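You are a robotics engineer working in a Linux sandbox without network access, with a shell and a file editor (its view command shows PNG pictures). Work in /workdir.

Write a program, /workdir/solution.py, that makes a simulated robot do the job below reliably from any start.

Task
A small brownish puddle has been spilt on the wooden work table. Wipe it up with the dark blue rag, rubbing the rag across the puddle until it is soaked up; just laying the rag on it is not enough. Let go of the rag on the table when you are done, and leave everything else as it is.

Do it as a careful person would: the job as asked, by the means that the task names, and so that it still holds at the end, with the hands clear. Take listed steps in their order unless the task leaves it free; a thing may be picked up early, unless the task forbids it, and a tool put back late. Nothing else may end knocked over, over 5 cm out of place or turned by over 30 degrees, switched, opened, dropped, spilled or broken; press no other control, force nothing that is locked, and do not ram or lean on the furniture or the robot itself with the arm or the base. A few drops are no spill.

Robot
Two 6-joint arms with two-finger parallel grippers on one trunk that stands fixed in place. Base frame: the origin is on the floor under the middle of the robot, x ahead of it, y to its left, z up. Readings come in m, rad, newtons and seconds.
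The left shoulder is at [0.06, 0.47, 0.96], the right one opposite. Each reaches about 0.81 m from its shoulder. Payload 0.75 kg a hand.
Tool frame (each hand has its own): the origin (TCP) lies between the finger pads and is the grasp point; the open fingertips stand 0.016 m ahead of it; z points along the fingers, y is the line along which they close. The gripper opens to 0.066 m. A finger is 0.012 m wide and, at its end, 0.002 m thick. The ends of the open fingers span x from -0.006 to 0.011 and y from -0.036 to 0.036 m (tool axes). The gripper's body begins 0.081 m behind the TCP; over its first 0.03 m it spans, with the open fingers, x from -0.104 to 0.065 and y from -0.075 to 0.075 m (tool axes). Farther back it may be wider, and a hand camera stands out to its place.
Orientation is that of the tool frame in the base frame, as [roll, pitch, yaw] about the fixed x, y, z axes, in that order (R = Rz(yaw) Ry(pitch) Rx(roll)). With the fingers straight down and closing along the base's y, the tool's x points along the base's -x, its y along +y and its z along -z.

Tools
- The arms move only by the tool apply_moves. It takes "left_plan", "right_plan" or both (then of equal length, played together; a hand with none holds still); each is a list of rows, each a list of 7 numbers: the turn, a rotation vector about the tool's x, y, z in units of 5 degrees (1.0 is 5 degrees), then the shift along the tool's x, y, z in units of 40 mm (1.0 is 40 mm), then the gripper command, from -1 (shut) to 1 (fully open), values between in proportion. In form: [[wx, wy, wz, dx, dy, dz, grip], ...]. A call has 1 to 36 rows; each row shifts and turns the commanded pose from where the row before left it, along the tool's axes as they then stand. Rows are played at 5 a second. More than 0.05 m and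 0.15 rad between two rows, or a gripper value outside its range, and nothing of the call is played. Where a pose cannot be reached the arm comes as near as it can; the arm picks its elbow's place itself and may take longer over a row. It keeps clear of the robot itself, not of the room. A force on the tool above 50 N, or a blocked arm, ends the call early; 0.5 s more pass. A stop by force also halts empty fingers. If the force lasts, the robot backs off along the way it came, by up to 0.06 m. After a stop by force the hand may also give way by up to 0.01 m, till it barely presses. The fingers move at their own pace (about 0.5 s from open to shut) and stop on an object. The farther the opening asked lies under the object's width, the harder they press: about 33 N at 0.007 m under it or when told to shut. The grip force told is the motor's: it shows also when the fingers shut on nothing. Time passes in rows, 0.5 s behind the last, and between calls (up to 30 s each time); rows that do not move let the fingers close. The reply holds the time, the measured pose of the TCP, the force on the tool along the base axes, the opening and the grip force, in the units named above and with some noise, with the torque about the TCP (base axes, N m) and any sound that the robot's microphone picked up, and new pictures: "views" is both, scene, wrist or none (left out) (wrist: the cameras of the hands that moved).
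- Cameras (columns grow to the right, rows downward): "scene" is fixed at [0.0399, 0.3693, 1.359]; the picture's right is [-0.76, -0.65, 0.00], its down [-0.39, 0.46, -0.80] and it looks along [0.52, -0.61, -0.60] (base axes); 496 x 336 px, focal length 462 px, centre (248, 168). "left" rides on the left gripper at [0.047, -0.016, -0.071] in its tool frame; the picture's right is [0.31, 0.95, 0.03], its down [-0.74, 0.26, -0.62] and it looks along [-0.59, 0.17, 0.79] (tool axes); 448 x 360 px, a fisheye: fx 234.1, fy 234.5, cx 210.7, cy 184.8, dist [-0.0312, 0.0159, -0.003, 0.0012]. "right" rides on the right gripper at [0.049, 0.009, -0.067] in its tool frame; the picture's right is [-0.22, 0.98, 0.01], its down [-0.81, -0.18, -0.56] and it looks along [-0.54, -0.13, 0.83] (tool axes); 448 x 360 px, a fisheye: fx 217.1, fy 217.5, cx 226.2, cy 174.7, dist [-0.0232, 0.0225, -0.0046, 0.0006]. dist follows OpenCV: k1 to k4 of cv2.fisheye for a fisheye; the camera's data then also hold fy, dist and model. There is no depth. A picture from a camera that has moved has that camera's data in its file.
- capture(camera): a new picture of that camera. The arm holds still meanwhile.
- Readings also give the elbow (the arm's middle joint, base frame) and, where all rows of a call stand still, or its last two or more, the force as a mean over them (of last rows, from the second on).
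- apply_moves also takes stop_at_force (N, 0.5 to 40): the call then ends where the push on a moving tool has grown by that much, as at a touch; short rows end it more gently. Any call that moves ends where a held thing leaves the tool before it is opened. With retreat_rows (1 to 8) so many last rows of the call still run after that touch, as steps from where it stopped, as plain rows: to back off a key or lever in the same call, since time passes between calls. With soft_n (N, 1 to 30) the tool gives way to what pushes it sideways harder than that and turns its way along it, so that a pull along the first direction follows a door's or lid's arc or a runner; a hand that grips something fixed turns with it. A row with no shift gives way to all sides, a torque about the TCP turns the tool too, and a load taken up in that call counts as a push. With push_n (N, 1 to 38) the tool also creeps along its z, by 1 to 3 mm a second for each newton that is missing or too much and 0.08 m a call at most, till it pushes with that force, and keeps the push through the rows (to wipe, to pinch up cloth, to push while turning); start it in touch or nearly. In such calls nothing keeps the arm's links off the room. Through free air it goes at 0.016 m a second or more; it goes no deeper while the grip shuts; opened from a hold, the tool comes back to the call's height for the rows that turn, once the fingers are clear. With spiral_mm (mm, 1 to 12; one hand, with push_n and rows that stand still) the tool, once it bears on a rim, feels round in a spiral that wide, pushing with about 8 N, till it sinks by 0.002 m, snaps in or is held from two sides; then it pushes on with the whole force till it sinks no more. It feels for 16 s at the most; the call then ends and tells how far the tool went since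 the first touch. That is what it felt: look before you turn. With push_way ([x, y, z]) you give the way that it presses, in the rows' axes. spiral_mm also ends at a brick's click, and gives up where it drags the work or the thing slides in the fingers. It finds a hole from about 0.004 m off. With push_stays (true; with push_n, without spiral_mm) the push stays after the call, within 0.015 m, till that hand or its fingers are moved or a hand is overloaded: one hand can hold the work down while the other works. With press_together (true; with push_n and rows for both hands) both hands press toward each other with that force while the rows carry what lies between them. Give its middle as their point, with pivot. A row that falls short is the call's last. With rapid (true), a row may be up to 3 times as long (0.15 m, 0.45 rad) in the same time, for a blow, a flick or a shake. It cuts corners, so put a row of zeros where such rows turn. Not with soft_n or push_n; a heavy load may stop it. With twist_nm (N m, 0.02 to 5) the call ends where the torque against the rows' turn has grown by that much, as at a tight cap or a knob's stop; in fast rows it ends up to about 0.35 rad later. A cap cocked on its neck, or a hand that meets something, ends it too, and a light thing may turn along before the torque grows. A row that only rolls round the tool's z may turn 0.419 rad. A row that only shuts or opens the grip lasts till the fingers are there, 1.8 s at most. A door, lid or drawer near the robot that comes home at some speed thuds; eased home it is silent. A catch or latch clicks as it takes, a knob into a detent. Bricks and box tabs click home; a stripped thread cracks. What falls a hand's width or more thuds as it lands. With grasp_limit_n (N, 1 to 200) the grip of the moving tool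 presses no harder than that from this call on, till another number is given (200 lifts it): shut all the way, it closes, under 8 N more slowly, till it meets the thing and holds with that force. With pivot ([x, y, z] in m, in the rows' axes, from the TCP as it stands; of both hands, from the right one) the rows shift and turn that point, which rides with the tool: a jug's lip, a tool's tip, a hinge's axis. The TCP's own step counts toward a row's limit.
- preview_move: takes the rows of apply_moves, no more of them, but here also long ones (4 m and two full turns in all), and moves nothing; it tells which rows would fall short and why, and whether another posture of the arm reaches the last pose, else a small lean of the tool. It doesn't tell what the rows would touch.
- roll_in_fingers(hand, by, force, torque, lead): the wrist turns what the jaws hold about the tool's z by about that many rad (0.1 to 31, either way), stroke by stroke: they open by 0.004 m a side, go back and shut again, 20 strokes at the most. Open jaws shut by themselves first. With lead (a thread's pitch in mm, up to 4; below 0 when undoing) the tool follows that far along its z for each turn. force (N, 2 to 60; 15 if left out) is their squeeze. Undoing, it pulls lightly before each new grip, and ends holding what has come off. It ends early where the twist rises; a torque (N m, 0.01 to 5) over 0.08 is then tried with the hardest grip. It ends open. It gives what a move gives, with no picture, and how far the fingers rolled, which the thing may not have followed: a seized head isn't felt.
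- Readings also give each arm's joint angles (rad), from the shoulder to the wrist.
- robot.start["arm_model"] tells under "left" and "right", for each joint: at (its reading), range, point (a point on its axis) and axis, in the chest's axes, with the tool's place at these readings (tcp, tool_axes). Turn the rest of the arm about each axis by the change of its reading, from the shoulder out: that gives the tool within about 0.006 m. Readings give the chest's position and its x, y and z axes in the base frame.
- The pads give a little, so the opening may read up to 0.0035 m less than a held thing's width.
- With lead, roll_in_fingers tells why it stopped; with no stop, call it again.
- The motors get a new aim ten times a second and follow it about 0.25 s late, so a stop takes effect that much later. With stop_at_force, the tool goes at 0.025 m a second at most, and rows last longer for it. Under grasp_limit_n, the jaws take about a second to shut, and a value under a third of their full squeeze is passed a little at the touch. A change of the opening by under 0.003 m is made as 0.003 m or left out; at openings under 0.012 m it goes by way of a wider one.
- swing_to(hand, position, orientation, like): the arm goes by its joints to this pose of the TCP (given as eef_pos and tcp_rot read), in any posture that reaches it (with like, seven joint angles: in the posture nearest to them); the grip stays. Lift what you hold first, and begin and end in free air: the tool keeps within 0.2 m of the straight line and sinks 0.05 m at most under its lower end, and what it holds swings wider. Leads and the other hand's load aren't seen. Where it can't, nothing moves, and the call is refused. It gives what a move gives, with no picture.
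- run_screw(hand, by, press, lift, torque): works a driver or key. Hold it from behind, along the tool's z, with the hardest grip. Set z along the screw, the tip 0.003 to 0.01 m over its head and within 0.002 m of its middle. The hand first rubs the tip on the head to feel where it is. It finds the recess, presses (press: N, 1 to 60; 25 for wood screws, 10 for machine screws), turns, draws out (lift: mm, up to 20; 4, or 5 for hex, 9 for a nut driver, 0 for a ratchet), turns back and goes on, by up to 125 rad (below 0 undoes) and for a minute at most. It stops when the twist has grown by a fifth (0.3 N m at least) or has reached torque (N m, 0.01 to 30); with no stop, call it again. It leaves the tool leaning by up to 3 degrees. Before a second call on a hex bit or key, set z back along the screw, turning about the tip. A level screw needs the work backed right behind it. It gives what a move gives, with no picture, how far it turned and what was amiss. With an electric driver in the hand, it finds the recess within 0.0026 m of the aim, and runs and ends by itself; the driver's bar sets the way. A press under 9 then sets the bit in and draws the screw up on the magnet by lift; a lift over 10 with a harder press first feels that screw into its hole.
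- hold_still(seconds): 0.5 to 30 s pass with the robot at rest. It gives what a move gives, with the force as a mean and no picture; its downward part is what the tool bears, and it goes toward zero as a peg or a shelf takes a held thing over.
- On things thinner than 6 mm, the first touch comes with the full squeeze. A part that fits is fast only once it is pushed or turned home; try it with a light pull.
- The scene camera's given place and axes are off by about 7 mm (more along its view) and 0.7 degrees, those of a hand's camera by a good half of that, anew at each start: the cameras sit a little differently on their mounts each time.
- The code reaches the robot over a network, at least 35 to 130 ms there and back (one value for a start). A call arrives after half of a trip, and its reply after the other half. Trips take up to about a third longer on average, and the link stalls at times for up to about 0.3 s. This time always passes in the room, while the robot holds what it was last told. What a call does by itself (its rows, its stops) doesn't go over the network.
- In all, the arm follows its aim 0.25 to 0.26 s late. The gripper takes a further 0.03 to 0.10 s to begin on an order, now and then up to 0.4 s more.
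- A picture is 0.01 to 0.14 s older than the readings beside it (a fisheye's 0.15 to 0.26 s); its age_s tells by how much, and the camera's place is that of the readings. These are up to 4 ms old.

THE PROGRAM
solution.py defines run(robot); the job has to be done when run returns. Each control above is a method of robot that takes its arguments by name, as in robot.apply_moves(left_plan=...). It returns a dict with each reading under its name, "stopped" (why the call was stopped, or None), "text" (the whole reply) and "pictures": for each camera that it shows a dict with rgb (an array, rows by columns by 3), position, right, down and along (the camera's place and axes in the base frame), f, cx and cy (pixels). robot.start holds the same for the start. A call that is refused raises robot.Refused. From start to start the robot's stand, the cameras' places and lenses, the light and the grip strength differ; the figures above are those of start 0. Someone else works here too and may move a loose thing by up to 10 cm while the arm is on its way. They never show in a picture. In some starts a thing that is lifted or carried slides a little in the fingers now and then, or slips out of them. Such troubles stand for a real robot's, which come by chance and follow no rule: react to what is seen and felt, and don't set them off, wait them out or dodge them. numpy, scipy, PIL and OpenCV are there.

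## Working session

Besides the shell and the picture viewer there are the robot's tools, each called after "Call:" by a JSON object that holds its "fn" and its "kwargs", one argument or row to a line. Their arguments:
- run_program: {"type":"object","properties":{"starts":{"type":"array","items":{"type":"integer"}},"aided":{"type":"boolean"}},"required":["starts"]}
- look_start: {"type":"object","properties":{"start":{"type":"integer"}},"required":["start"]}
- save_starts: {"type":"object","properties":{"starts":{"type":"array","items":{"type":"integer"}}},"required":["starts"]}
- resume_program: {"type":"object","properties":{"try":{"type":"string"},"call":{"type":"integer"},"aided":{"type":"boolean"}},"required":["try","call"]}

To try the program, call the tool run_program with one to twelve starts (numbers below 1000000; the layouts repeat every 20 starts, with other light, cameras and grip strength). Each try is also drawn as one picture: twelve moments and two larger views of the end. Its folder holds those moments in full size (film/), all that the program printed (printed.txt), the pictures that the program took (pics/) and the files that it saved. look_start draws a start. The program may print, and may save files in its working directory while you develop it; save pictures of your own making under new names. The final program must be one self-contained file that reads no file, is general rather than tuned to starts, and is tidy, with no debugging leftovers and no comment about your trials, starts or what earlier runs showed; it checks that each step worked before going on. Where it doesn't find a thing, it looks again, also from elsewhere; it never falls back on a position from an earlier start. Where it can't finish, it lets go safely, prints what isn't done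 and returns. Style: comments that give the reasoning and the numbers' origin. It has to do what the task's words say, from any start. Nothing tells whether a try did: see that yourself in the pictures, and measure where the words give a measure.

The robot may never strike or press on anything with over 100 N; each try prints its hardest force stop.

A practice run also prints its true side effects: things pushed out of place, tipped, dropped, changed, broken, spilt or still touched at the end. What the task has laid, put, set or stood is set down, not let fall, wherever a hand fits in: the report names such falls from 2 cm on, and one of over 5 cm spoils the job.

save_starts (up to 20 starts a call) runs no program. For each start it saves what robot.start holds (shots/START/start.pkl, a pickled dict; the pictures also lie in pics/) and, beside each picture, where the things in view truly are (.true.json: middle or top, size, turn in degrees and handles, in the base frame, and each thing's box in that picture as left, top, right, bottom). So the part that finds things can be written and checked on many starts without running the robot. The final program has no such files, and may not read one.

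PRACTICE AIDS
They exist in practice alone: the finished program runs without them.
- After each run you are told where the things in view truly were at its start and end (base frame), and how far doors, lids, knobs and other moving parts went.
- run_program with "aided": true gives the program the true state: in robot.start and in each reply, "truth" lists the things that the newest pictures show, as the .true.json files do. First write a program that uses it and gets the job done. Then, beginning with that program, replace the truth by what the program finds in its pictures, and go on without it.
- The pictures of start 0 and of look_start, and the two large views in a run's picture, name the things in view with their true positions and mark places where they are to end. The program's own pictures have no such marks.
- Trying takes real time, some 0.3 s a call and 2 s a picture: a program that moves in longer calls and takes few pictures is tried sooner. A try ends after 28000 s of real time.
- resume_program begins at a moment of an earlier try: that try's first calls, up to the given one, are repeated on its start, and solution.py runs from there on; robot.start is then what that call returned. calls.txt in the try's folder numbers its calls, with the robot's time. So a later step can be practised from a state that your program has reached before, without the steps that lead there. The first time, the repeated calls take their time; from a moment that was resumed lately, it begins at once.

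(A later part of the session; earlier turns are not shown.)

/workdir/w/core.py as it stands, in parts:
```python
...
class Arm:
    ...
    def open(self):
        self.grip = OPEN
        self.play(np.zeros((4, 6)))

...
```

```bash
cd /workdir/w && cat core.py && cat tail.py weak.py
```

```text
"""Wipe a puddle off the table with the dark blue rag.

Every picture is redrawn as a map of the table top, in which the rag is a blue
patch and the puddle a closed rim on smooth wood. One hand pinches the rag, rubs
it across the puddle, lays it aside and looks at the place. It goes over the
place again while anything wet shows. The rag stays on the table all the time,
so that it cannot fall if it slips from the fingers.
"""
from collections import namedtuple

import cv2
import numpy as np
from scipy import ndimage
from scipy.spatial.transform import Rotation

# Lengths are in m, angles in rad and forces in N, all in the base frame.
UP = np.array([0.0, 0.0, 1.0])
DESK_HEIGHT = 0.74      # a standard table; replaced by the felt height at the first touch
TOUCH_HEIGHT = 0.023    # TCP over the table in touch: 16 mm of fingertip and the folded rag
HOVER_HEIGHT = 0.075    # clears a bunched rag with 1 cm of sag and 1 cm of height error
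CLEAR_HEIGHT = 0.11     # from here the hand can move sideways over the rag and low things
LOOK_HEIGHT = 0.20      # the hand camera then has about 0.25 m of table in clear view
MAX_LEAN = np.radians(38)   # the gripper's body then stays 4 cm over the table
PINCH_PUSH = 7.0        # enough for the fingertips to carry the cloth along as they shut
RUB_PUSH = 4.0          # the arm adds some newtons of joint friction to this
CARRY_PUSH = 1.0        # just keeps the rag on the table
HELD_OPENING = 0.002    # a fold of the rag is thicker; empty fingers shut to zero
FINGER_ROOM = 0.07      # shut fingers are 4 cm from their axis at most; 3 cm for errors
FINGERTIP_ROOM = 0.05   # small things are low, and meet only the slim ends of the fingers
RAG_ROOM = 0.11         # half the rag's length and a little more
ASIDE = 0.175           # this far from the puddle's middle, the rag leaves the wiped place in view
DROP_AREA = 0.6e-4      # m2: a single drop, or about 1 % of the puddle
SURE_RIM = 0.8          # rim score: a whole rim gives about 1, grain and clutter about 0.6
OPEN, SHUT = 1.0, -1.0
MAX_ROWS = 36

CELL = 0.002            # a map cell is about one camera pixel on the table
GRID = np.stack(np.meshgrid(np.arange(0.16, 0.90, CELL), np.arange(-1.15, 1.15, CELL),
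                            indexing="ij"), axis=-1)    # all that the two arms reach

Sighting = namedtuple("Sighting", "score mask centre view")


class Unfinished(Exception):
    """The job cannot go on; the message says why."""


class Setback(Unfinished):
    """A step went wrong in a way that is worth another attempt."""


# ---------------------------------------------------------------- maps

def disc(radius):
    size = 2 * int(round(radius / CELL)) + 1
    return cv2.getStructuringElement(cv2.MORPH_ELLIPSE, (size, size))


def grow(mask, radius):
    return cv2.dilate(mask.astype(np.uint8), disc(radius)) > 0


def shrink(mask, radius):
    return cv2.erode(mask.astype(np.uint8), disc(radius)) > 0


def blur(image, sigma):
    return cv2.GaussianBlur(image.astype(np.float32), (0, 0), sigma / CELL)


def area(mask):
    return mask.sum() * CELL ** 2


def depth(mask):
    """How far each cell lies inside the mask."""
    return cv2.distanceTransform(mask.astype(np.uint8), cv2.DIST_L2, 5) * CELL


def distance_from(point):
    return np.linalg.norm(GRID - point[:2], axis=-1)


def best_cell(scores, usable):
    return GRID[usable][np.argmax(scores[usable])]


def cell_of(points):
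    index = np.rint((np.asarray(points) - GRID[0, 0]) / CELL).astype(int)
    index = np.clip(index, 0, np.array(GRID.shape[:2]) - 1)
    return index[..., 0], index[..., 1]


def blobs(mask, least_area):
    count, labels, stats, _ = cv2.connectedComponentsWithStats(mask.astype(np.uint8), connectivity=4)
    return [labels == i for i in range(1, count)
            if stats[i, cv2.CC_STAT_AREA] * CELL ** 2 >= least_area]


def oddness(samples, noise):
    """Mahalanobis distance of colour samples from the plainest 85 % of them, in medians."""
    samples = samples - np.median(samples, axis=0)
    plain = np.ones(len(samples), bool)
    for _ in range(3):
        weight = np.linalg.inv(np.cov(samples[plain].T) + noise ** 2 * np.eye(3))
        distance = np.sqrt(np.sum(samples @ weight * samples, axis=1))
        plain = distance <= np.percentile(distance, 85)
    return distance / (np.median(distance) + 1e-9)


# ---------------------------------------------------------------- seeing

def project(picture, points):
    """Pixel column and row of points, and whether they lie in the picture."""
    rays = points - np.asarray(picture["position"])
    x, y, z = (rays @ np.asarray(picture[axis]) for axis in ("right", "down", "along"))
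    off_axis = np.hypot(x, y) + 1e-9
    angle = np.arctan2(off_axis, z)
    if picture.get("model") == "fisheye":
        bend = sum(k * angle ** (2 * i + 2) for i, k in enumerate(picture["dist"]))
        scale = angle * (1 + bend) / off_axis
    else:
        scale = 1 / np.maximum(z, 1e-3)
    column = picture["cx"] + picture["f"] * scale * x
    row = picture["cy"] + picture.get("fy", picture["f"]) * scale * y
    height, width = picture["rgb"].shape[:2]
    # The fisheyes' image circle ends a little beyond 1 rad from the axis.
    inside = (angle < 1.0) & (column > 1) & (column < width - 2) & (row > 1) & (row < height - 2)
    return column.astype(np.float32), row.astype(np.float32), inside


def tool_pose(reading, side):
    return (np.array(reading[side + "_eef_pos"]),
            Rotation.from_euler("xyz", reading[side + "_tcp_rot"]).as_matrix())


def finger_pixels(reading, side):
    """The part of a hand's picture that its own fingers may cover."""
    picture = reading["pictures"][side]
    position, axes = tool_pose(reading, side)
    inner = reading[side + "_gripper_width"] / 2
    # A finger's outline at its tip, middle and root: z, x from, x to, thickness in y.
    sections = [(0.019, -0.006, 0.008, 0.006), (-0.03, -0.018, 0.02, 0.036),
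                (-0.075, -0.024, 0.028, 0.05)]
    mask = np.zeros(picture["rgb"].shape[:2], np.uint8)
    for sign in (-1, 1):
        corners = np.array([(x, sign * (inner + y), z) for z, *xs, thickness in sections
                            for x in xs for y in (0, thickness)])
        column, row, _ = project(picture, corners @ axes.T + position)
        cv2.fillConvexPoly(mask, cv2.convexHull(np.column_stack([column, row]).astype(np.int32)), 1)
    # The camera's 4 mm of mounting error make about 10 pixels at the fingertips.
    return cv2.dilate(mask, cv2.getStructuringElement(cv2.MORPH_ELLIPSE, (21, 21)))


class TopView:
    """One picture, redrawn as a map of the table's plane."""

    def __init__(self, reading, camera, table_z):
        picture = reading["pictures"][camera]
        self.camera, self.table_z = camera, table_z
        self.eye = np.asarray(picture["position"])
        column, row, self.seen = project(picture, np.dstack([GRID, np.full(GRID.shape[:2], table_z)]))
        rgb = cv2.remap(np.asarray(picture["rgb"], np.float32), column, row, cv2.INTER_LINEAR,
                        borderMode=cv2.BORDER_REPLICATE)
        # In logarithms, differences between the channels don't depend on the brightness.
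        self.colour = np.log(rgb + 4)
        red, green, blue = np.moveaxis(blur(self.colour, CELL), -1, 0)
        self.light, self.blueness = (red + green + blue) / 3, blue - green
        # Wood is bright (over 55 of 255) and warm; the rag is dim and bluish, but not purple.
        self.wood = self.seen & (self.light > 4.1) & (red - green > 0.03) & (red - blue > 0.18)
        self.fingers = np.zeros_like(self.seen)
        if camera != "scene":
            self.fingers = cv2.remap(finger_pixels(reading, camera), column, row, cv2.INTER_NEAREST) > 0
            self.seen &= ~self.fingers | shrink(self.wood, 0.006)
            self.wood &= self.seen
        self.cloth = (self.seen & (self.light > 3.3) & (self.light < 4.9) & (red - green < 0.3)
                      & (self.blueness > 0.03) & (self.blueness < 0.55))

    def raised(self, points, z):
        """Where the things drawn at these map points are, if they lie at height z."""
        return self.eye[:2] + (points - self.eye[:2]) * (self.eye[2] - z) / (self.eye[2] - self.table_z)

    def error_at(self, point):
        """Likely error of a place: 0.7 degrees for the scene camera, 3 for a hand's."""
        height = self.eye[2] - self.table_z
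        lever = height + np.sum((point - self.eye[:2]) ** 2) / height
        return np.hypot(0.007, lever * np.radians(0.7 if self.camera == "scene" else 3))

    def find_rag(self):
        """The largest blue patch of a rag's size that has brighter wood around it."""
        found = []
        for blob in blobs(grow(shrink(self.cloth, 0.006), 0.006), 0.002):
            # Under bluish light the grey robot passes as cloth, but the rag is bluer still.
            level = np.percentile(self.blueness[blob], 80)
            blob = ndimage.binary_fill_holes(blob & (blur(self.blueness, 0.003) > level - 0.14))
            for part in blobs(grow(shrink(blob, 0.008), 0.010), 0.002):
                border = grow(part, 0.018) & ~grow(part, 0.012)
                brighter = self.light > np.median(self.light[part]) + 0.25
                on_wood = (self.wood & brighter)[border].mean()
                if on_wood > 0.4 and level > 0.08 and area(part) < 0.045:
                    score = on_wood * min(area(part) / 0.018, 1)     # the flat rag is 0.018 m2
                    found.append(Sighting(score, part, GRID[part].mean(axis=0), self))
        return max(found, key=lambda rag: rag.score, default=None)

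    def edge_maps(self, top, ways):
        """For each direction, how far the colour's slope stands out of the wood's grain."""
        slope_x, slope_y = (slope[top] for slope in np.gradient(blur(self.colour, CELL), axis=(0, 1)))
        maps = np.zeros((len(ways), *top.shape), np.float32)
        for edges, way in zip(maps, ways):
            # Grain stays under about 1.4 medians (0); three times that is a clear edge (1).
            strength = oddness(way[0] * slope_x + way[1] * slope_y, noise=0.0005)
            edges[top] = np.log(np.clip(strength / 1.4, 1, 4)) / np.log(3)
        return maps

    def find_puddle(self):
        """The best closed rim on smooth wood; the liquid itself can be as brown as the table."""
        top = shrink(grow(self.wood, 0.006), 0.012) & shrink(self.seen, 0.004)  # bridges glints
        centres = GRID[::5, ::5][shrink(top, 0.012)[::5, ::5]]
        if len(centres) < 50:
            return None
        angles = np.arange(32) * np.pi / 16
        ways = np.column_stack([np.cos(angles), np.sin(angles)])
        radii = np.arange(0.022, 0.08, CELL)
        maps = self.edge_maps(top, ways[:16])
        rough = np.where(top, maps.mean(axis=0), np.where(self.seen, 0.8, 0.4))
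        spokes = np.stack([maps[i % 16][cell_of(centres[:, None] + radii[:, None] * way)]
                           for i, way in enumerate(ways)])
        likely = np.argsort(blur(rough, 0.05)[cell_of(centres)] - spokes.max(axis=2).mean(axis=0))[:200]
        rims, scores = closed_rims(spokes[:, likely])
        outlines = centres[likely] + radii[rims][..., None] * ways[:, None]
        # Lids stand among other things, whereas the wood around a puddle is smooth.
        around = cell_of([outlines + gap * ways[:, None] for gap in (0.015, 0.025, 0.035, 0.045)])
        scores -= rough[around].mean(axis=(0, 1))
        # A brown liquid is hardly bluer than the wood; white paper is, by 0.3 and more.
        within = cell_of([centres[likely] + part * (outlines - centres[likely]) for part in (0.3, 0.7)])
        bluer = np.median(self.blueness[within], axis=(0, 1)) - np.median(self.blueness[around], axis=(0, 1))
        scores -= 5 * np.clip(bluer - 0.12, 0, None)
        # Old stains and lids measure less than 7 cm across.
        scores -= 40 * np.clip(0.034 - radii[rims].mean(axis=0), 0, None)
        corners = np.column_stack(cell_of(outlines[:, scores.argmax()])[::-1]).astype(np.int32)
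        mask = cv2.fillPoly(np.zeros(top.shape, np.uint8), [corners], 1) > 0
        return Sighting(scores.max(), mask, GRID[mask].mean(axis=0), self)

    def find_things(self, rag_place, puddle):
        """Patches that are neither bare table, rag nor puddle. Pale things show by their edges."""
        sharp = np.hypot(*np.gradient(self.light)) > 0.025      # grain stays under 0.01 a cell
        rag = self.cloth & (distance_from(rag_place) < RAG_ROOM + 0.02)
        known = grow(shrink(rag, 0.004) | puddle.mask | self.fingers, 0.022)
        # Specks of wax, with their edges, are smaller than 3 cm2.
        return blobs(shrink(self.seen, 0.004) & (~self.wood | sharp) & ~known, 3e-4)

    def find_marks(self, centre, radius):
        """Spots round a place whose colour stands out of the grain, and the wood that was judged."""
        judged = shrink(grow(self.wood, 0.006), 0.02) & (distance_from(centre) < radius)
        if area(judged) < 0.005:
            return np.zeros_like(judged), np.zeros_like(judged)
        plain, marks, fine = judged, np.zeros_like(judged), blur(self.colour, CELL)
        for _ in range(3):      # the wood's own colour is taken from where no mark is
            weight = plain[..., None].astype(np.float32)
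            tint = fine - blur(fine * weight, 0.015) / (blur(weight, 0.015)[..., None] + 1e-9)
            marks[judged] = oddness(tint[judged], noise=0.003) > 3.5
            plain = judged & ~grow(marks, CELL)
        # Liquid darkens the wood or browns it; crumbs and wax are much paler or bluer.
        specks = judged & ((tint[..., 2] - tint[..., 1] > 0.1) | (tint.mean(axis=-1) > 0.1))
        return grow(shrink(marks & ~grow(specks, 0.008), CELL), CELL), judged


def closed_rims(spokes):
    """For edge strengths [direction, centre, radius], each centre's best smooth ring.

    Returns its radius index per direction, and its mean strength less the cost of its
    bends. The search goes round twice and keeps the middle lap, which closes on itself.
    """
    directions, centres, radii = spokes.shape
    bend_cost = 0.03 * np.subtract.outer(np.arange(radii), np.arange(radii)) ** 2
    total, came_from = np.zeros((centres, radii)), []
    for spoke in np.concatenate([spokes, spokes]):
        options = total[:, None, :] - bend_cost
        came_from.append(options.argmax(axis=2))
        total = options.max(axis=2) + spoke
    path = [total.argmax(axis=1)]
    for step in came_from[:0:-1]:
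        path.insert(0, step[np.arange(centres), path[0]])
    half = directions // 2
    rims = np.roll(path[half:half + directions], half, axis=0)
    strength = np.take_along_axis(spokes, rims[..., None], axis=2)[..., 0]
    return rims, (strength - bend_cost[rims, np.roll(rims, 1, axis=0)].clip(0, 3)).mean(axis=0)


# ---------------------------------------------------------------- moving

class Arm:
    """One arm. Its joints are soft, so every move is reckoned from the measured pose."""
< truncated lines 295-429 >
...lf.table_z + TOUCH_HEIGHT, MAX_LEAN) - spare

    def lean_for(self, arm, places):
        return arm.lean_for(max(map(arm.span, places)), self.table_z + TOUCH_HEIGHT)

    def make_room(self, arm, place):
        """Draw the idle hand back before its own shoulder if it is near the work."""
        idle = self.other(arm)
        rest = idle.shoulder + [0.27, 0, 0.06]
        if np.linalg.norm(idle.position[:2] - place) < 0.45 and np.linalg.norm(idle.position - rest) > 0.05:
            idle.move_to(rest, lean=0, within=0.03)

    def look_at(self, arm, place):
        """Bring a place into the hand camera's clear view, just short of the fingertips."""
        self.make_room(arm, place)
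        axes = arm.axes_at(place, 0)
        span = np.clip(arm.span(place) - 0.03, 0.25, arm.reach(self.table_z + LOOK_HEIGHT, 0))
        # The camera sits to one side, so the gap between the fingers shows the other side.
        stand = arm.shoulder[:2] + span * arm.outward(place) + 1.5 * arm.camera_place[1] * axes[:2, 1]
        arm.move_to(self.over(stand, LOOK_HEIGHT), lean=0)
        return arm.view(self.table_z)

    def search_places(self, near):
        """Places to look at, a view's width apart, the nearest ones first."""
        places = [np.array([x, y]) for x in (0.42, 0.56) for y in np.arange(-0.8, 0.81, 0.2)]
        return sorted(places, key=lambda place: np.linalg.norm(place - near))

    def locate_rag(self, views, near):
        """Roughly where the rag is, from these views or else from a search."""
        rags = [rag for view in views if (rag := view.find_rag())]
        if rags:
            return max(rags, key=lambda rag: rag.score / rag.view.error_at(rag.centre)).centre
        for place in self.search_places(near):
            if rag := self.look_at(self.nearest_arm(place), place).find_rag():
                return rag.centre
        raise Unfinished("no dark blue rag is to be seen")

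    def locate_puddle(self, views, near):
        """Sightings of the puddle: first a close one by the nearer hand, then those that agree."""
        guesses = sorted((puddle for view in views if (puddle := view.find_puddle())),
                         key=lambda puddle: -puddle.score)
        places = [guess.centre for guess in guesses if guess.score > SURE_RIM]
        for place in places + self.search_places(near):
            for _ in range(2):
                puddle = self.look_at(self.nearest_arm(place), place).find_puddle()
                if not puddle or puddle.score < 0.8 * SURE_RIM:
                    break
                if puddle.score > SURE_RIM and np.linalg.norm(puddle.centre - place) < 0.045:
                    self.puddle_look = place
                    return [puddle] + [guess for guess in guesses if guess.score > SURE_RIM
                                       and np.linalg.norm(guess.centre - puddle.centre) < 0.06]
                place = puddle.centre
        raise Unfinished("no puddle is to be seen")

    def puddle_centre(self):
        """The mean of the sightings at the table's known height, weighted by their errors."""
        return np.average([seen.view.raised(seen.centre, self.table_z) for seen in self.sightings], axis=0,
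                          weights=[seen.view.error_at(seen.centre) ** -2 for seen in self.sightings])

    def map_surroundings(self):
        """Note where the table round the puddle is free, and where the fingers have room."""
        puddle = self.sightings[0]
        view = puddle.view
        self.bare, self.rubbable = view.seen.copy(), np.ones_like(view.seen)
        for thing in view.find_things(self.rag_place, puddle):
            self.bare &= ~thing
            room = FINGERTIP_ROOM
            if area(thing) > 0.003:
                # What juts out over the table is nearer than the map draws it.
                room, drawn = FINGER_ROOM, GRID[thing]
                for height in np.arange(0.005, 0.061, 0.005):
                    thing[cell_of(view.raised(drawn, self.table_z + height))] = True
            self.rubbable &= depth(~thing) > room

    def pinch_place(self, arm, rag):
        """The reachable point nearest to the rag's middle, well inside its edge; or None."""
        inside = depth(rag.mask)
        usable = (inside > 0.6 * inside.max()) & self.reachable(arm)
        # Pressing makes the soft arm slide about 1 cm outward.
        aim = rag.centre - 0.01 * arm.outward(rag.centre)
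        return best_cell(-distance_from(aim), usable) if usable.any() else None

    def rag_shift(self, rag, view):
        """The shift that lays the rag's outline best on a closer view, and the share that then fits."""
        near = distance_from(rag.centre) < 0.14
        now = (view.cloth & near).astype(np.float32) - (view.wood & near)
        before = rag.mask.astype(np.float32) - (rag.view.wood & ~rag.mask)
        most = int(0.05 / CELL)
        fit = cv2.matchTemplate(np.pad(now, most), before, cv2.TM_CCORR)
        common = cv2.matchTemplate(np.pad(abs(now), most), abs(before), cv2.TM_CCORR)
        shifts = (np.moveaxis(np.indices(fit.shape), 0, -1) - most) * CELL
        share = fit / np.maximum(common, 500)
        best = np.unravel_index(np.argmax(share - 2 * np.linalg.norm(shifts, axis=-1)), fit.shape)
        return shifts[best], share[best] if area(view.cloth & near) > 0.002 else 0

    def take_rag(self, arm):
        """Pinch up a fold in the rag's middle. False if it lies beyond this arm's reach."""
        for _ in range(6):
            rag = self.look_at(arm, self.rag_place).find_rag()
            if not rag:
                scene = TopView(self.robot.capture(camera="scene"), "scene", self.table_z)
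                self.rag_place = self.locate_rag([scene], self.rag_place)
                continue
            off_centre = np.linalg.norm(rag.centre - self.rag_place) > 0.05
            self.rag_place = rag.centre
            if off_centre:      # it has been moved and may be only partly in view
                continue
            self.bare |= rag.view.seen
            for thing in rag.view.find_things(rag.centre, self.sightings[0]):
                self.bare &= ~thing
            place = self.pinch_place(arm, rag)
            if place is None:
                return False
            arm.move_to(self.over(place, HOVER_HEIGHT), self.lean_for(arm, [place]))
            shift, fit = self.rag_shift(rag, arm.view(self.table_z))
            if np.linalg.norm(shift) > 0.04 or fit < 0.6:      # moved while the arm was on its way
                self.rag_place = rag.centre + shift
                continue
            arm.grip = 0.7      # 56 mm open: both tips land on the rag
            arm.touch_down(PINCH_PUSH)
            felt_z = arm.position[2] - TOUCH_HEIGHT
            arm.grip = SHUT
            arm.press(np.zeros((6, 2)), PINCH_PUSH)
            if arm.holds:
                self.table_z = felt_z
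                return True
            self.let_go(arm)
        raise Unfinished("the rag could not be picked up")

    def let_go(self, arm):
        """Open the fingers where they are, on the table, and draw them straight up."""
        arm.open()
        if arm.position[2] < self.table_z + CLEAR_HEIGHT:
            arm.move_to(self.over(arm.position, CLEAR_HEIGHT), within=0.025)

    def fetch_rag(self, arm):
        """Get the rag into this hand; the other hand first slides it nearer if need be."""
        if self.take_rag(arm):
            return
        helper = self.other(arm)
        shared = self.reachable(arm, spare=0.04) & self.reachable(helper)
        if self.take_rag(helper):
            self.lay_down(helper, self.free_place(shared))
            if self.take_rag(arm):
                return
        raise Setback("the rag is out of reach")

    def free_place(self, usable):
        """Bare table with room for the rag, as near as may be to where it lay at first."""
        room = np.minimum(depth(self.bare), RAG_ROOM)
        return best_cell(room - 0.3 * distance_from(self.rag_home), usable)

    def lay_down(self, arm, place):
        """Slide the rag to a place, let go and see that it has stayed there."""
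        arm.slide([place], CARRY_PUSH, self.lean_for(arm, [place]))
        if np.linalg.norm(arm.position[:2] - place) > 0.015:
            arm.slide([place], CARRY_PUSH)
        self.rag_place = arm.position[:2]
        self.let_go(arm)
        rag = self.look_at(arm, self.rag_place).find_rag()
        if not rag or np.linalg.norm(rag.centre - self.rag_place) > RAG_ROOM:
            raise Setback("the rag is not seen where it was laid")
        self.rag_place = rag.centre

    def lanes(self, middle, radius, heading):
        """Back-and-forth strokes over a disc, cut short where things stand.

        The disc's middle is given from the puddle's, which ties the maps to the arm's frame.
        """
        along = np.array([np.cos(heading), np.sin(heading)])
        across = np.array([-along[1], along[0]])
        strokes = []
        # 2 cm apart: the pad of cloth under the fingertips is wider than that.
        for offset in np.linspace(-1, 1, int(2 * radius / 0.02) + 1) * (radius - 0.01):
            half = np.sqrt(radius ** 2 - offset ** 2)
            line = middle + offset * across + np.linspace(-half, half, 41)[:, None] * along
            runs, count = ndimage.label(self.rubbable[cell_of(self.sightings[0].centre + line)])
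            if count:
                line = line[runs == 1 + np.bincount(runs)[1:].argmax()]
                strokes.append(self.puddle_centre() + line[[0, -1] if len(strokes) % 2 else [-1, 0]])
        if not strokes:
            raise Unfinished("other things stand too near to the wet place")
        return strokes

    def rub(self, arm, wet):
        """Rub across the wet points (given from the puddle's middle), lengthwise and crosswise."""
        middle, radius = cv2.minEnclosingCircle(wet.astype(np.float32))
        way = self.puddle_centre() - self.rag_home
        heading = np.arctan2(way[1], way[0])
        # The rag pushes some liquid ahead of it, so the later passes go beyond the rim.
        passes = [self.lanes(np.array(middle), max(radius, 0.03) + margin, heading + turn)
                  for margin, turn in ((0, 0), (0.02, np.pi / 2), (0.02, 0))]
        corners = np.concatenate([np.concatenate(strokes) for strokes in passes])
        centre = self.puddle_centre() + middle
        arm.slide([centre], RUB_PUSH, self.lean_for(arm, corners))
        for first in range(0, len(corners), 6):     # the hold is checked every third stroke
            arm.slide(corners[first:first + 6], RUB_PUSH)
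        arm.slide([centre], RUB_PUSH)

    def wet_spots(self, arm):
        """Points that are still wet, from the puddle's middle: marks that were not there before."""
        puddle = self.sightings[0]
        radius = distance_from(puddle.centre)[puddle.mask].max() + 0.07
        marks, judged = self.look_at(arm, self.puddle_look).find_marks(puddle.centre, radius)
        if judged[puddle.mask].mean() < 0.9:
            raise Setback("the wiped place is hidden")
        old, _ = puddle.view.find_marks(puddle.centre, radius + 0.03)
        marks &= ~grow(old & ~grow(puddle.mask, 0.03), 0.012)
        return GRID[marks] - puddle.centre

    def work(self):
        views = [TopView(self.robot.start, camera, self.table_z) for camera in ("scene", "left", "right")]
        self.rag_home = self.rag_place = self.locate_rag(views, near=np.array([0.45, 0.0]))
        self.sightings = self.locate_puddle(views, near=self.rag_place)
        self.map_surroundings()
        puddle = self.sightings[0]
        arm, wet = self.nearest_arm(puddle.centre), GRID[puddle.mask] - puddle.centre
        for _ in range(5):
            try:
                self.fetch_rag(arm)
                self.rub(arm, wet)
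                self.to_do = "the table was rubbed but is not seen to be dry"
                aside = self.reachable(arm) & (distance_from(self.puddle_centre()) > ASIDE)
                self.lay_down(arm, self.free_place(aside))
                wet = self.wet_spots(arm)
                if len(wet) * CELL ** 2 < DROP_AREA:
                    return
                reason = "wet spots remain"
            except Setback as setback:
                reason = str(setback)
                self.let_go_of_all()
        raise Unfinished(reason)

    def let_go_of_all(self):
        for arm in self.arms:
            if arm.grip != OPEN:
                self.rag_place = arm.position[:2]
            self.let_go(arm)


def run(robot):
    job = Job(robot)
    try:
        job.work()
    except (Unfinished, robot.Refused) as trouble:
        print(f"Not done: {job.to_do}; {trouble}.")
        try:
            job.let_go_of_all()
        except (Unfinished, robot.Refused) as trouble:
            print(f"The hands may not be clear: {trouble}.")

# ---- development logging
import pickle as _pk
_run=run
def _short(x):
    if isinstance(x,Sighting): return f'S({x.view.camera} {x.score:.2f} {x.centre.round(3)} {area(x.mask)*1e4:.0f})'
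    if isinstance(x,(list,tuple)): return '['+' '.join(_short(y) for y in x)+']'
    if isinstance(x,np.ndarray): return str(x.round(3)).replace('\n','') if x.size<5 else f'pts{len(x)} {x.mean(0).round(3)}'
    return str(x)[:40]
def _trace(c,n):
    if not hasattr(c,n): return
    f=getattr(c,n)
    def g(*a,**k):
        r=f(*a,**k); _LOG.append(f'  {n} -> {_short(r)}'); return r
    setattr(c,n,g)
_LOG=[]
for _n in ['find_rag','find_puddle']: _trace(TopView,_n)
for _n in ['locate_rag','locate_puddle','pinch_place','rag_shift','take_rag','free_place','rub','puddle_centreX','wet_spots','inspect']: _trace(Job,_n)
class _Spy:
    def __init__(s,r): s.r=r; s.start=r.start; s.Refused=r.Refused; s.keep=[r.start]
    def capture(s,**k):
        r=s.r.capture(**k); s.keep.append(r); return r
    def apply_moves(s,**k):
        r=s.r.apply_moves(**k); h='left' if 'left_plan' in k else 'right'
        extra=[l[:150] for l in r['text'].split('\n') if not l.startswith(('left_','right_','chest','clock','truth',h+' joints allow'))]
        _LOG.append(f"{h[0]} t{r['clock']} n{len(k[h+'_plan'])} push{k.get('push_n')} {r[h+'_eef_pos']} {r[h+'_tcp_rot']} F{r[h+'_wrist_force']} w{r[h+'_gripper_width']} {r['stopped'] or ''} {extra or ''} {'PIC%d'%len(s.keep) if r.get('pictures') else ''}")
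        if r.get('pictures'): s.keep.append(r)
        return r
def run(robot):
    s=_Spy(robot); _LOG.clear()
    try: _run(s)
    finally:
        _pk.dump(s.keep,open('keep.pkl','wb')); open('log.txt','w').write('\n'.join(_LOG)+'\n')

# ---- development: a deliberately poor first round, to test the wet check
_rub=Job.rub
def _weak(self,arm,wet):
    if not hasattr(self,'_n'):
        self._n=1; c=self.puddle_centre()
        arm.slide([c],RUB_PUSH,self.lean_for(arm,[c+[0.03,-0.03]]))
        arm.slide([c+[0,0.03],c-[0,0.03],c+[0,0.03],c-[0,0.03]],RUB_PUSH)
    else: _rub(self,arm,wet)
Job.rub=_weak
```

```bash
cd /workdir/w && sed -n 290,432p core.py
```

```text
# ---------------------------------------------------------------- moving

class Arm:
    """One arm. Its joints are soft, so every move is reckoned from the measured pose."""

    def __init__(self, robot, side):
        self.robot, self.side = robot, side
        self.reading, self.grip, self.lean = robot.start, OPEN, 0.0
        model = robot.start["arm_model"][side]
        shoulder, elbow, wrist = np.array(model["point"])[[1, 3, 5]]
        self.shoulder = shoulder + robot.start["chest position"]
        self.hand_length = np.linalg.norm(model["tcp"] - wrist)
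        # 25 mm short of the full stretch, since the command runs ahead of the tool.
        self.wrist_reach = np.linalg.norm(elbow - shoulder) + np.linalg.norm(wrist - elbow) - 0.025
        self.camera_place = self.axes.T @ (robot.start["pictures"][side]["position"] - self.position)

    @property
    def position(self):
        return tool_pose(self.reading, self.side)[0]

    @property
    def axes(self):
        return tool_pose(self.reading, self.side)[1]

    @property
    def holds(self):
        return self.grip == SHUT and self.reading[self.side + "_gripper_width"] > HELD_OPENING

    def span(self, place):
        return np.linalg.norm(place[:2] - self.shoulder[:2])

    def outward(self, place):
        return (place[:2] - self.shoulder[:2]) / self.span(place)

    def reach(self, z, lean):
        """How far out from the shoulder the TCP gets at this height and lean."""
        rise = z + self.hand_length * np.cos(lean) - self.shoulder[2]
        return np.sqrt(self.wrist_reach ** 2 - rise ** 2) + self.hand_length * np.sin(lean)

    def lean_for(self, span, z):
        leans = np.linspace(0, MAX_LEAN, 20)
        return np.interp(span, self.reach(z, leans), leans)

    def axes_at(self, place, lean):
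        """Fingers down and leaning away from the shoulder, with both tips level."""
        out = np.append(self.outward(place), 0)
        along, across = np.sin(lean) * out - np.cos(lean) * UP, np.cross(UP, out)
        return np.column_stack([np.cross(across, along), across, along])

    def rows_for(self, shifts, turn):
        """Rows for these base-frame shifts, with a turn (tool axes) spread evenly over them."""
        axes, part, rows = self.axes, np.asarray(turn) / len(shifts), []
        for shift in shifts:
            rows.append([*part / np.radians(5), *axes.T @ shift / 0.04])
            axes = axes @ Rotation.from_rotvec(part).as_matrix()
        return rows

    def play(self, rows, **options):
        plan = [[*map(float, row), self.grip] for row in rows]
        for first in range(0, len(plan), MAX_ROWS):
            options[self.side + "_plan"] = plan[first:first + MAX_ROWS]
            self.reading = self.robot.apply_moves(**options)
            if self.reading["stopped"]:
                raise Setback(f"the {self.side} arm was stopped ({self.reading['stopped']})")

    def move_to(self, target, lean=None, within=0.012):
        """Go straight through free air, and make up for what friction holds back."""
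        goal = self.axes
        if lean is not None:
            goal, self.lean = self.axes_at(target, lean), lean
        for _ in range(4):
            shift = target - self.position
            turn = Rotation.from_matrix(self.axes.T @ goal).as_rotvec()
            count = 1 + int(max(np.linalg.norm(shift) / 0.022, np.linalg.norm(turn) / 0.1))
            self.play(self.rows_for([shift / count] * count, turn) + [np.zeros(6)])
            if np.linalg.norm(target - self.position) < within:
                return
        if np.linalg.norm(target - self.position) > 0.03:
            raise Setback(f"the {self.side} hand does not get to {np.round(target, 2)}")

    def press(self, rows, force):
        self.play(rows, push_n=force, push_way=(self.axes.T @ -UP).tolist())

    def touch_down(self, force):
        """Sink under a set push till the hand comes to rest."""
        for _ in range(7):
            before = self.position[2]
            self.press(np.zeros((8, 6)), force)
            if before - self.position[2] < 0.004:    # in free air these rows sink 25 mm
                return
        raise Setback("the hand finds no table under it")

    def slide(self, places, force, lean=None):
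        """Slide over the table through these places, at 6 cm/s, pushing down."""
        shifts = []
        for leg in np.diff([self.position[:2], *places], axis=0):
            count = 1 + int(np.linalg.norm(leg) / 0.012)
            shifts += [np.append(leg / count, 0)] * count
        lean = self.lean if lean is None else lean
        rows, self.lean = self.rows_for(shifts, [0, self.lean - lean, 0]), lean
        self.press(rows, force)
        if not self.holds:
            raise Setback("the rag slipped out of the fingers")

    def open(self):
        self.grip = OPEN
        self.play(np.zeros((4, 6)))

    def view(self, table_z):
        # The rows let the arm settle, since a picture is a quarter of a second old.
        self.play(np.zeros((2, 6)), views="wrist")
        return TopView(self.reading, self.side, table_z)


# ---------------------------------------------------------------- the job

class Job:
    def __init__(self, robot):
        self.robot = robot
        self.arms = [Arm(robot, "left"), Arm(robot, "right")]
        self.table_z = DESK_HEIGHT
        self.rag_home = self.rag_place = None       # where the rag was first and last seen
        self.sightings = []                         # of the puddle, the closest look first
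        self.puddle_look = None                     # the place at which that look was aimed
        self.bare = None                            # map: table known to be free
        self.rubbable = None                        # map, as in that look: room for the fingers
        self.to_do = "the puddle is not wiped up"

    def nearest_arm(self, place):
        return min(self.arms, key=lambda arm: arm.span(place))

    def other(self, arm):
        return self.arms[arm is self.arms[0]]

    def over(self, place, height):
        return np.append(place[:2], self.table_z + height)

    def reachable(self, arm, spare=0.0):
        return distance_from(arm.shoulder) < arm.reach(self.table_z + TOUCH_HEIGHT, MAX_LEAN) - spare

    def lean_for(self, arm, places):
        return arm.lean_for(max(map(arm.span, places)), self.table_z + TOUCH_HEIGHT)
```

```bash
cd /workdir/w && sed -i 's/arm.press(np.zeros((6, 2)), PINCH_PUSH)/arm.press(np.zeros((6, 6)), PINCH_PUSH)/' core.py && cat core.py tail.py weak.py > ../solution.py && python3 -c "import ast;ast.parse(open('../solution.py').read())" && ls ../runs | tail
```

```text
002_start0
003_start3
003_start8
007_start0
007_start3
007_start35
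008_start11
008_start13
008_start14
008_start22
```

Call:
{"fn": "run_program", "kwargs": {
  "starts": [13,14,11,22]
}}

```text
start 13: the program ran to its end; ended at 85 s after 41 calls; force stops 0; side effects: none; picture: runs/009_start13/film.png
truly, at the start (base frame, m): dark blue rag middle [0.491, -0.082, 0.74], its own corners [[0.404, -0.019, 0.735], [0.451, -0.004, 0.737], [0.587, -0.089, 0.735], [0.563, -0.042, 0.735]], 55% lying open; white paper serviette middle [0.555, 0.327, 0.735], its own corners [[0.488, 0.359, 0.733], [0.496, 0.366, 0.734], [0.621, 0.364, 0.734], [0.612, 0.371, 0.734]], 53% lying open; scale unit key middle [0.509, 0.414, 0.755], slid to -0.0 (shut 0.0, open 0.001); scale tare key middle [0.509, 0.434, 0.755], slid to -0.0 (shut 0.0, open 0.001); scale power key middle [0.509, 0.454, 0.755], slid to -0.0 (shut 0.0, open 0.001); wick sticker middle [0.639, 0.233, 0.733], turned -137.0 degrees; wooden craft stick middle [0.687, 0.174, 0.791], turned -138.0 degrees; wooden craft stick middle [0.712, 0.252, 0.794], turned -149.0 degrees; wooden craft stick middle [0.717, 0.221, 0.793], turned 138.0 degrees; white kitchen scale middle [0.587, 0.47, 0.75], turned -90.0 degrees; purple wax bowl middle [0.717, 0.201, 0.762], turned -26.0 degrees; wooden craft stick middle [0.736, 0.168, 0.794], turned -142.0 degrees; waxy gold tin middle [0.638, -0.064, 0.753], turned -115.0 degrees
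truly, at the end (base frame, m): dark blue rag middle [0.5, -0.067, 0.74], its own corners [[0.446, 0.024, 0.735], [0.494, 0.0, 0.741], [0.58, -0.083, 0.735], [0.572, -0.035, 0.735]], 52% lying open; waxy gold tin middle [0.638, -0.064, 0.753], turned -115.0 degrees; probe sheath middle [0.684, -0.038, 0.74], turned 87.0 degrees; probe thermometer middle [0.688, 0.022, 0.74], turned 83.0 degrees; thermometer power key middle [0.69, 0.076, 0.747], slid to -0.0 (shut 0.0, open 0.001); copper tin lid middle [0.728, 0.003, 0.741], turned -96.0 degrees; lighter button middle [0.715, 0.05, 0.738], slid to -0.0 (shut 0.0, open 0.004); gold tin lid middle [0.76, -0.061, 0.773], turned -96.0 degrees; teal gas lighter middle [0.728, 0.082, 0.738], turned -102.0 degrees; black tin middle [0.797, -0.001, 0.751], turned -96.0 degrees; wooden craft stick middle [0.736, 0.168, 0.794], turned -142.0 degrees; steel melting mug middle [0.802, -0.165, 0.779], turned -175.0 degrees; black tin lid middle [0.793, 0.085, 0.739], turned -96.0 degrees; purple wax bowl middle [0.717, 0.201, 0.762], turned -26.0 degrees; wooden craft stick middle [0.717, 0.221, 0.793], turned 138.0 degrees; clean purple bowl middle [0.893, -0.001, 0.762], turned -96.0 degrees
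truly, parts that move: scale unit key slides from 0 (shut) to 1 (open) mm: -0 at the start, -0 to -0 on the way, -0 at the end; scale tare key slides from 0 (shut) to 1 (open) mm: -0 at the start, -0 to -0 on the way, -0 at the end; scale power key slides from 0 (shut) to 1 (open) mm: -0 at the start, -0 to -0 on the way, -0 at the end; lighter button slides from 0 (shut) to 4 (open) mm: -0 at the start, -0 to -0 on the way, -0 at the end; thermometer unit key slides from 0 (shut) to 1 (open) mm: -0 at the start, -0 to -0 on the way, -0 at the end; thermometer power key slides from 0 (shut) to 1 (open) mm: -0 at the start, -0 to -0 on the way, -0 at the end
Not done: the table was rubbed but is not seen to be dry; other things stand too near to the wet place.

start 14: the program ran to its end; ended at 397 s after 136 calls; force stops 0; side effects: none; picture: runs/009_start14/film.png
truly, at the start (base frame, m): dark blue rag middle [0.601, -0.745, 0.755], its own corners [[0.506, -0.695, 0.751], [0.55, -0.674, 0.752], [0.696, -0.739, 0.751], [0.667, -0.696, 0.751]], 55% lying open; white paper serviette middle [0.61, -0.332, 0.75], its own corners [[0.538, -0.309, 0.748], [0.545, -0.301, 0.749], [0.669, -0.286, 0.749], [0.66, -0.281, 0.749]], 53% lying open; wick sticker middle [0.644, -0.396, 0.749], turned -147.0 degrees; crumpled tissue middle [0.563, 0.094, 0.761]; white kitchen scale middle [0.622, -0.186, 0.765], turned -82.0 degrees
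truly, at the end (base frame, m): dark blue rag middle [0.629, -0.72, 0.756], its own corners [[0.551, -0.671, 0.751], [0.596, -0.663, 0.751], [0.695, -0.68, 0.751], [0.668, -0.656, 0.751]], 47% lying open; wooden craft stick middle [0.76, -0.465, 0.806], turned -130.0 degrees; wick sticker middle [0.644, -0.396, 0.749], turned -147.0 degrees; probe thermometer middle [0.782, -0.617, 0.755], turned 90.0 degrees; wooden craft stick middle [0.81, -0.465, 0.809], turned -134.0 degrees; wooden craft stick middle [0.784, -0.415, 0.808], turned 146.0 degrees; probe sheath middle [0.786, -0.676, 0.755], turned 95.0 degrees; purple wax bowl middle [0.787, -0.434, 0.777], turned -18.0 degrees; wooden craft stick middle [0.775, -0.385, 0.81], turned -141.0 degrees; teal gas lighter middle [0.814, -0.552, 0.753], turned -94.0 degrees; white paper serviette middle [0.61, -0.332, 0.75], its own corners [[0.538, -0.309, 0.748], [0.545, -0.301, 0.749], [0.669, -0.286, 0.749], [0.66, -0.281, 0.749]], 53% lying open; copper tin lid middle [0.824, -0.63, 0.756], turned -88.0 degrees; waxy gold tin middle [0.774, -0.758, 0.768], turned -101.0 degrees; gold tin lid middle [0.865, -0.689, 0.788], turned -88.0 degrees; black tin lid middle [0.877, -0.539, 0.754], turned -88.0 degrees; shut gold tin middle [0.865, -0.689, 0.77], turned -88.0 degrees
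truly, parts that move: thermometer power key slides from 0 (shut) to 1 (open) mm: -0 at the start, -0 to -0 on the way, -0 at the end; thermometer unit key slides from 0 (shut) to 1 (open) mm: -0 at the start, -0 to -0 on the way, -0 at the end; lighter button slides from 0 (shut) to 4 (open) mm: -0 at the start, -0 to -0 on the way, -0 at the end
Not done: the table was rubbed but is not seen to be dry; wet spots remain.

start 11: the program ran to its end; ended at 346 s after 123 calls; force stops 0; side effects: none; picture: runs/009_start11/film.png
truly, at the start (base frame, m): dark blue rag middle [0.487, -0.121, 0.75], its own corners [[0.396, -0.064, 0.746], [0.442, -0.046, 0.747], [0.582, -0.122, 0.746], [0.556, -0.077, 0.746]], 55% lying open; white paper serviette middle [0.526, 0.291, 0.745], its own corners [[0.456, 0.319, 0.744], [0.464, 0.326, 0.744], [0.588, 0.332, 0.745], [0.579, 0.338, 0.744]], 53% lying open; scale unit key middle [0.474, 0.375, 0.766], slid to -0.0 (shut 0.0, open 0.001); wooden craft stick middle [0.666, 0.147, 0.801], turned -134.0 degrees; scale tare key middle [0.473, 0.395, 0.766], slid to -0.0 (shut 0.0, open 0.001); wick sticker middle [0.62, 0.216, 0.744], turned -126.0 degrees; scale power key middle [0.472, 0.415, 0.766], slid to -0.0 (shut 0.0, open 0.001); waxy gold tin middle [0.637, -0.101, 0.764], turned -79.0 degrees; wooden craft stick middle [0.686, 0.225, 0.805], turned -145.0 degrees; wooden craft stick middle [0.694, 0.195, 0.803], turned 142.0 degrees; probe thermometer middle [0.677, -0.006, 0.75], turned 86.0 degrees; wooden craft stick middle [0.716, 0.143, 0.805], turned -138.0 degrees; purple wax bowl middle [0.695, 0.176, 0.773], turned -22.0 degrees; probe sheath middle [0.677, -0.066, 0.75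], turned 91.0 degrees; white kitchen scale middle [0.549, 0.435, 0.761], turned -87.0 degrees
truly, at the end (base frame, m): dark blue rag middle [0.47, -0.099, 0.753], its own corners [[0.372, -0.08, 0.746], [0.419, -0.055, 0.751], [0.518, -0.039, 0.746], [0.472, -0.033, 0.746]], 48% lying open; wooden craft stick middle [0.666, 0.147, 0.801], turned -134.0 degrees; probe thermometer middle [0.677, -0.006, 0.75], turned 86.0 degrees; wick sticker middle [0.62, 0.216, 0.744], turned -126.0 degrees; white paper serviette middle [0.526, 0.291, 0.745], its own corners [[0.456, 0.319, 0.744], [0.464, 0.326, 0.744], [0.588, 0.332, 0.745], [0.579, 0.338, 0.744]], 53% lying open; waxy gold tin middle [0.637, -0.101, 0.764], turned -79.0 degrees; wooden craft stick middle [0.694, 0.195, 0.803], turned 142.0 degrees; wooden craft stick middle [0.716, 0.143, 0.805], turned -138.0 degrees; wooden craft stick middle [0.686, 0.225, 0.805], turned -145.0 degrees; purple wax bowl middle [0.695, 0.176, 0.773], turned -22.0 degrees; probe sheath middle [0.677, -0.066, 0.75], turned 91.0 degrees; teal gas lighter middle [0.714, 0.057, 0.749], turned -98.0 degrees; copper tin lid middle [0.718, -0.022, 0.751], turned -92.0 degrees; scale unit key middle [0.474, 0.375, 0.766], slid to -0.0 (shut 0.0, open 0.001); scale tare key middle [0.473, 0.395, 0.766], slid to -0.0 (shut 0.0, open 0.001); gold tin lid middle [0.754, -0.084, 0.783], turned -92.0 degrees
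truly, parts that move: scale unit key slides from 0 (shut) to 1 (open) mm: -0 at the start, -0 to -0 on the way, -0 at the end; scale tare key slides from 0 (shut) to 1 (open) mm: -0 at the start, -0 to -0 on the way, -0 at the end; scale power key slides from 0 (shut) to 1 (open) mm: -0 at the start, -0 to -0 on the way, -0 at the end; thermometer unit key slides from 0 (shut) to 1 (open) mm: -0 at the start, -0 to -0 on the way, -0 at the end; thermometer power key slides from 0 (shut) to 1 (open) mm: -0 at the start, -0 to -0 on the way, -0 at the end; lighter button slides from 0 (shut) to 4 (open) mm: -0 at the start, -0 to -0 on the way, -0 at the end
Not done: the table was rubbed but is not seen to be dry; wet spots remain.

start 22: the program ran to its end; ended at 348 s after 132 calls; force stops 0; side effects: none; picture: runs/009_start22/film.png
truly, at the start (base frame, m): dark blue rag middle [0.414, -0.09, 0.744], its own corners [[0.319, -0.037, 0.74], [0.365, -0.017, 0.741], [0.509, -0.086, 0.74], [0.481, -0.042, 0.74]], 55% lying open; wooden craft stick middle [0.579, 0.187, 0.795], turned -131.0 degrees; white paper serviette middle [0.432, 0.323, 0.739], its own corners [[0.36, 0.348, 0.738], [0.368, 0.356, 0.738], [0.492, 0.368, 0.739], [0.483, 0.373, 0.738]], 53% lying open; wooden craft stick middle [0.595, 0.266, 0.799], turned -142.0 degrees; wooden craft stick middle [0.604, 0.236, 0.797], turned 144.0 degrees; scale unit key middle [0.376, 0.405, 0.76], slid to -0.0 (shut 0.0, open 0.001); scale tare key middle [0.374, 0.425, 0.76], slid to -0.0 (shut 0.0, open 0.001); wooden craft stick middle [0.629, 0.186, 0.799], turned -135.0 degrees; purple wax bowl middle [0.606, 0.217, 0.767], turned -19.0 degrees; wick sticker middle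 [0.529, 0.336, 0.738], turned -107.0 degrees; scale power key middle [0.371, 0.445, 0.76], slid to -0.0 (shut 0.0, open 0.001); waxy gold tin middle [0.555, -0.153, 0.758], turned -145.0 degrees; probe thermometer middle [0.597, 0.035, 0.744], turned 89.0 degrees; white kitchen scale middle [0.447, 0.469, 0.755], turned -84.0 degrees; teal gas lighter middle [0.631, 0.099, 0.743], turned -95.0 degrees; probe sheath middle [0.6, -0.025, 0.744], turned 94.0 degrees
truly, at the end (base frame, m): dark blue rag middle [0.436, -0.065, 0.746], its own corners [[0.371, -0.016, 0.74], [0.381, -0.018, 0.756], [0.498, -0.017, 0.741], [0.466, -0.002, 0.74]], 45% lying open; wooden craft stick middle [0.581, 0.184, 0.794], turned -127.0 degrees; probe thermometer middle [0.597, 0.035, 0.744], turned 89.0 degrees; white paper serviette middle [0.432, 0.323, 0.739], its own corners [[0.36, 0.348, 0.738], [0.368, 0.356, 0.738], [0.492, 0.368, 0.739], [0.483, 0.373, 0.738]], 53% lying open; wooden craft stick middle [0.604, 0.236, 0.797], turned 144.0 degrees; wooden craft stick middle [0.629, 0.186, 0.799], turned -135.0 degrees; wooden craft stick middle [0.595, 0.266, 0.799], turned -142.0 degrees; purple wax bowl middle [0.606, 0.217, 0.767], turned -19.0 degrees; teal gas lighter middle [0.631, 0.099, 0.743], turned -95.0 degrees; probe sheath middle [0.6, -0.025, 0.744], turned 94.0 degrees; wick sticker middle [0.529, 0.336, 0.738], turned -107.0 degrees; scale unit key middle [0.376, 0.405, 0.76], slid to -0.0 (shut 0.0, open 0.001); copper tin lid middle [0.639, 0.021, 0.745], turned -89.0 degrees; scale tare key middle [0.374, 0.425, 0.76], slid to -0.0 (shut 0.0, open 0.001); waxy gold tin middle [0.555, -0.153, 0.758], turned -145.0 degrees; gold tin lid middle [0.669,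 -0.053, 0.777], turned -57.0 degrees
truly, parts that move: scale unit key slides from 0 (shut) to 1 (open) mm: -0 at the start, -0 to -0 on the way, -0 at the end; scale tare key slides from 0 (shut) to 1 (open) mm: -0 at the start, -0 to -0 on the way, -0 at the end; scale power key slides from 0 (shut) to 1 (open) mm: -0 at the start, -0 to -0 on the way, -0 at the end; thermometer unit key slides from 0 (shut) to 1 (open) mm: -0 at the start, -0 to -0 on the way, -0 at the end; lighter button slides from 0 (shut) to 4 (open) mm: -0 at the start, -0 to -0 on the way, -0 at the end; thermometer power key slides from 0 (shut) to 1 (open) mm: -0 at the start, -0 to -0 on the way, -0 at the end
Not done: the table was rubbed but is not seen to be dry; wet spots remain.
```

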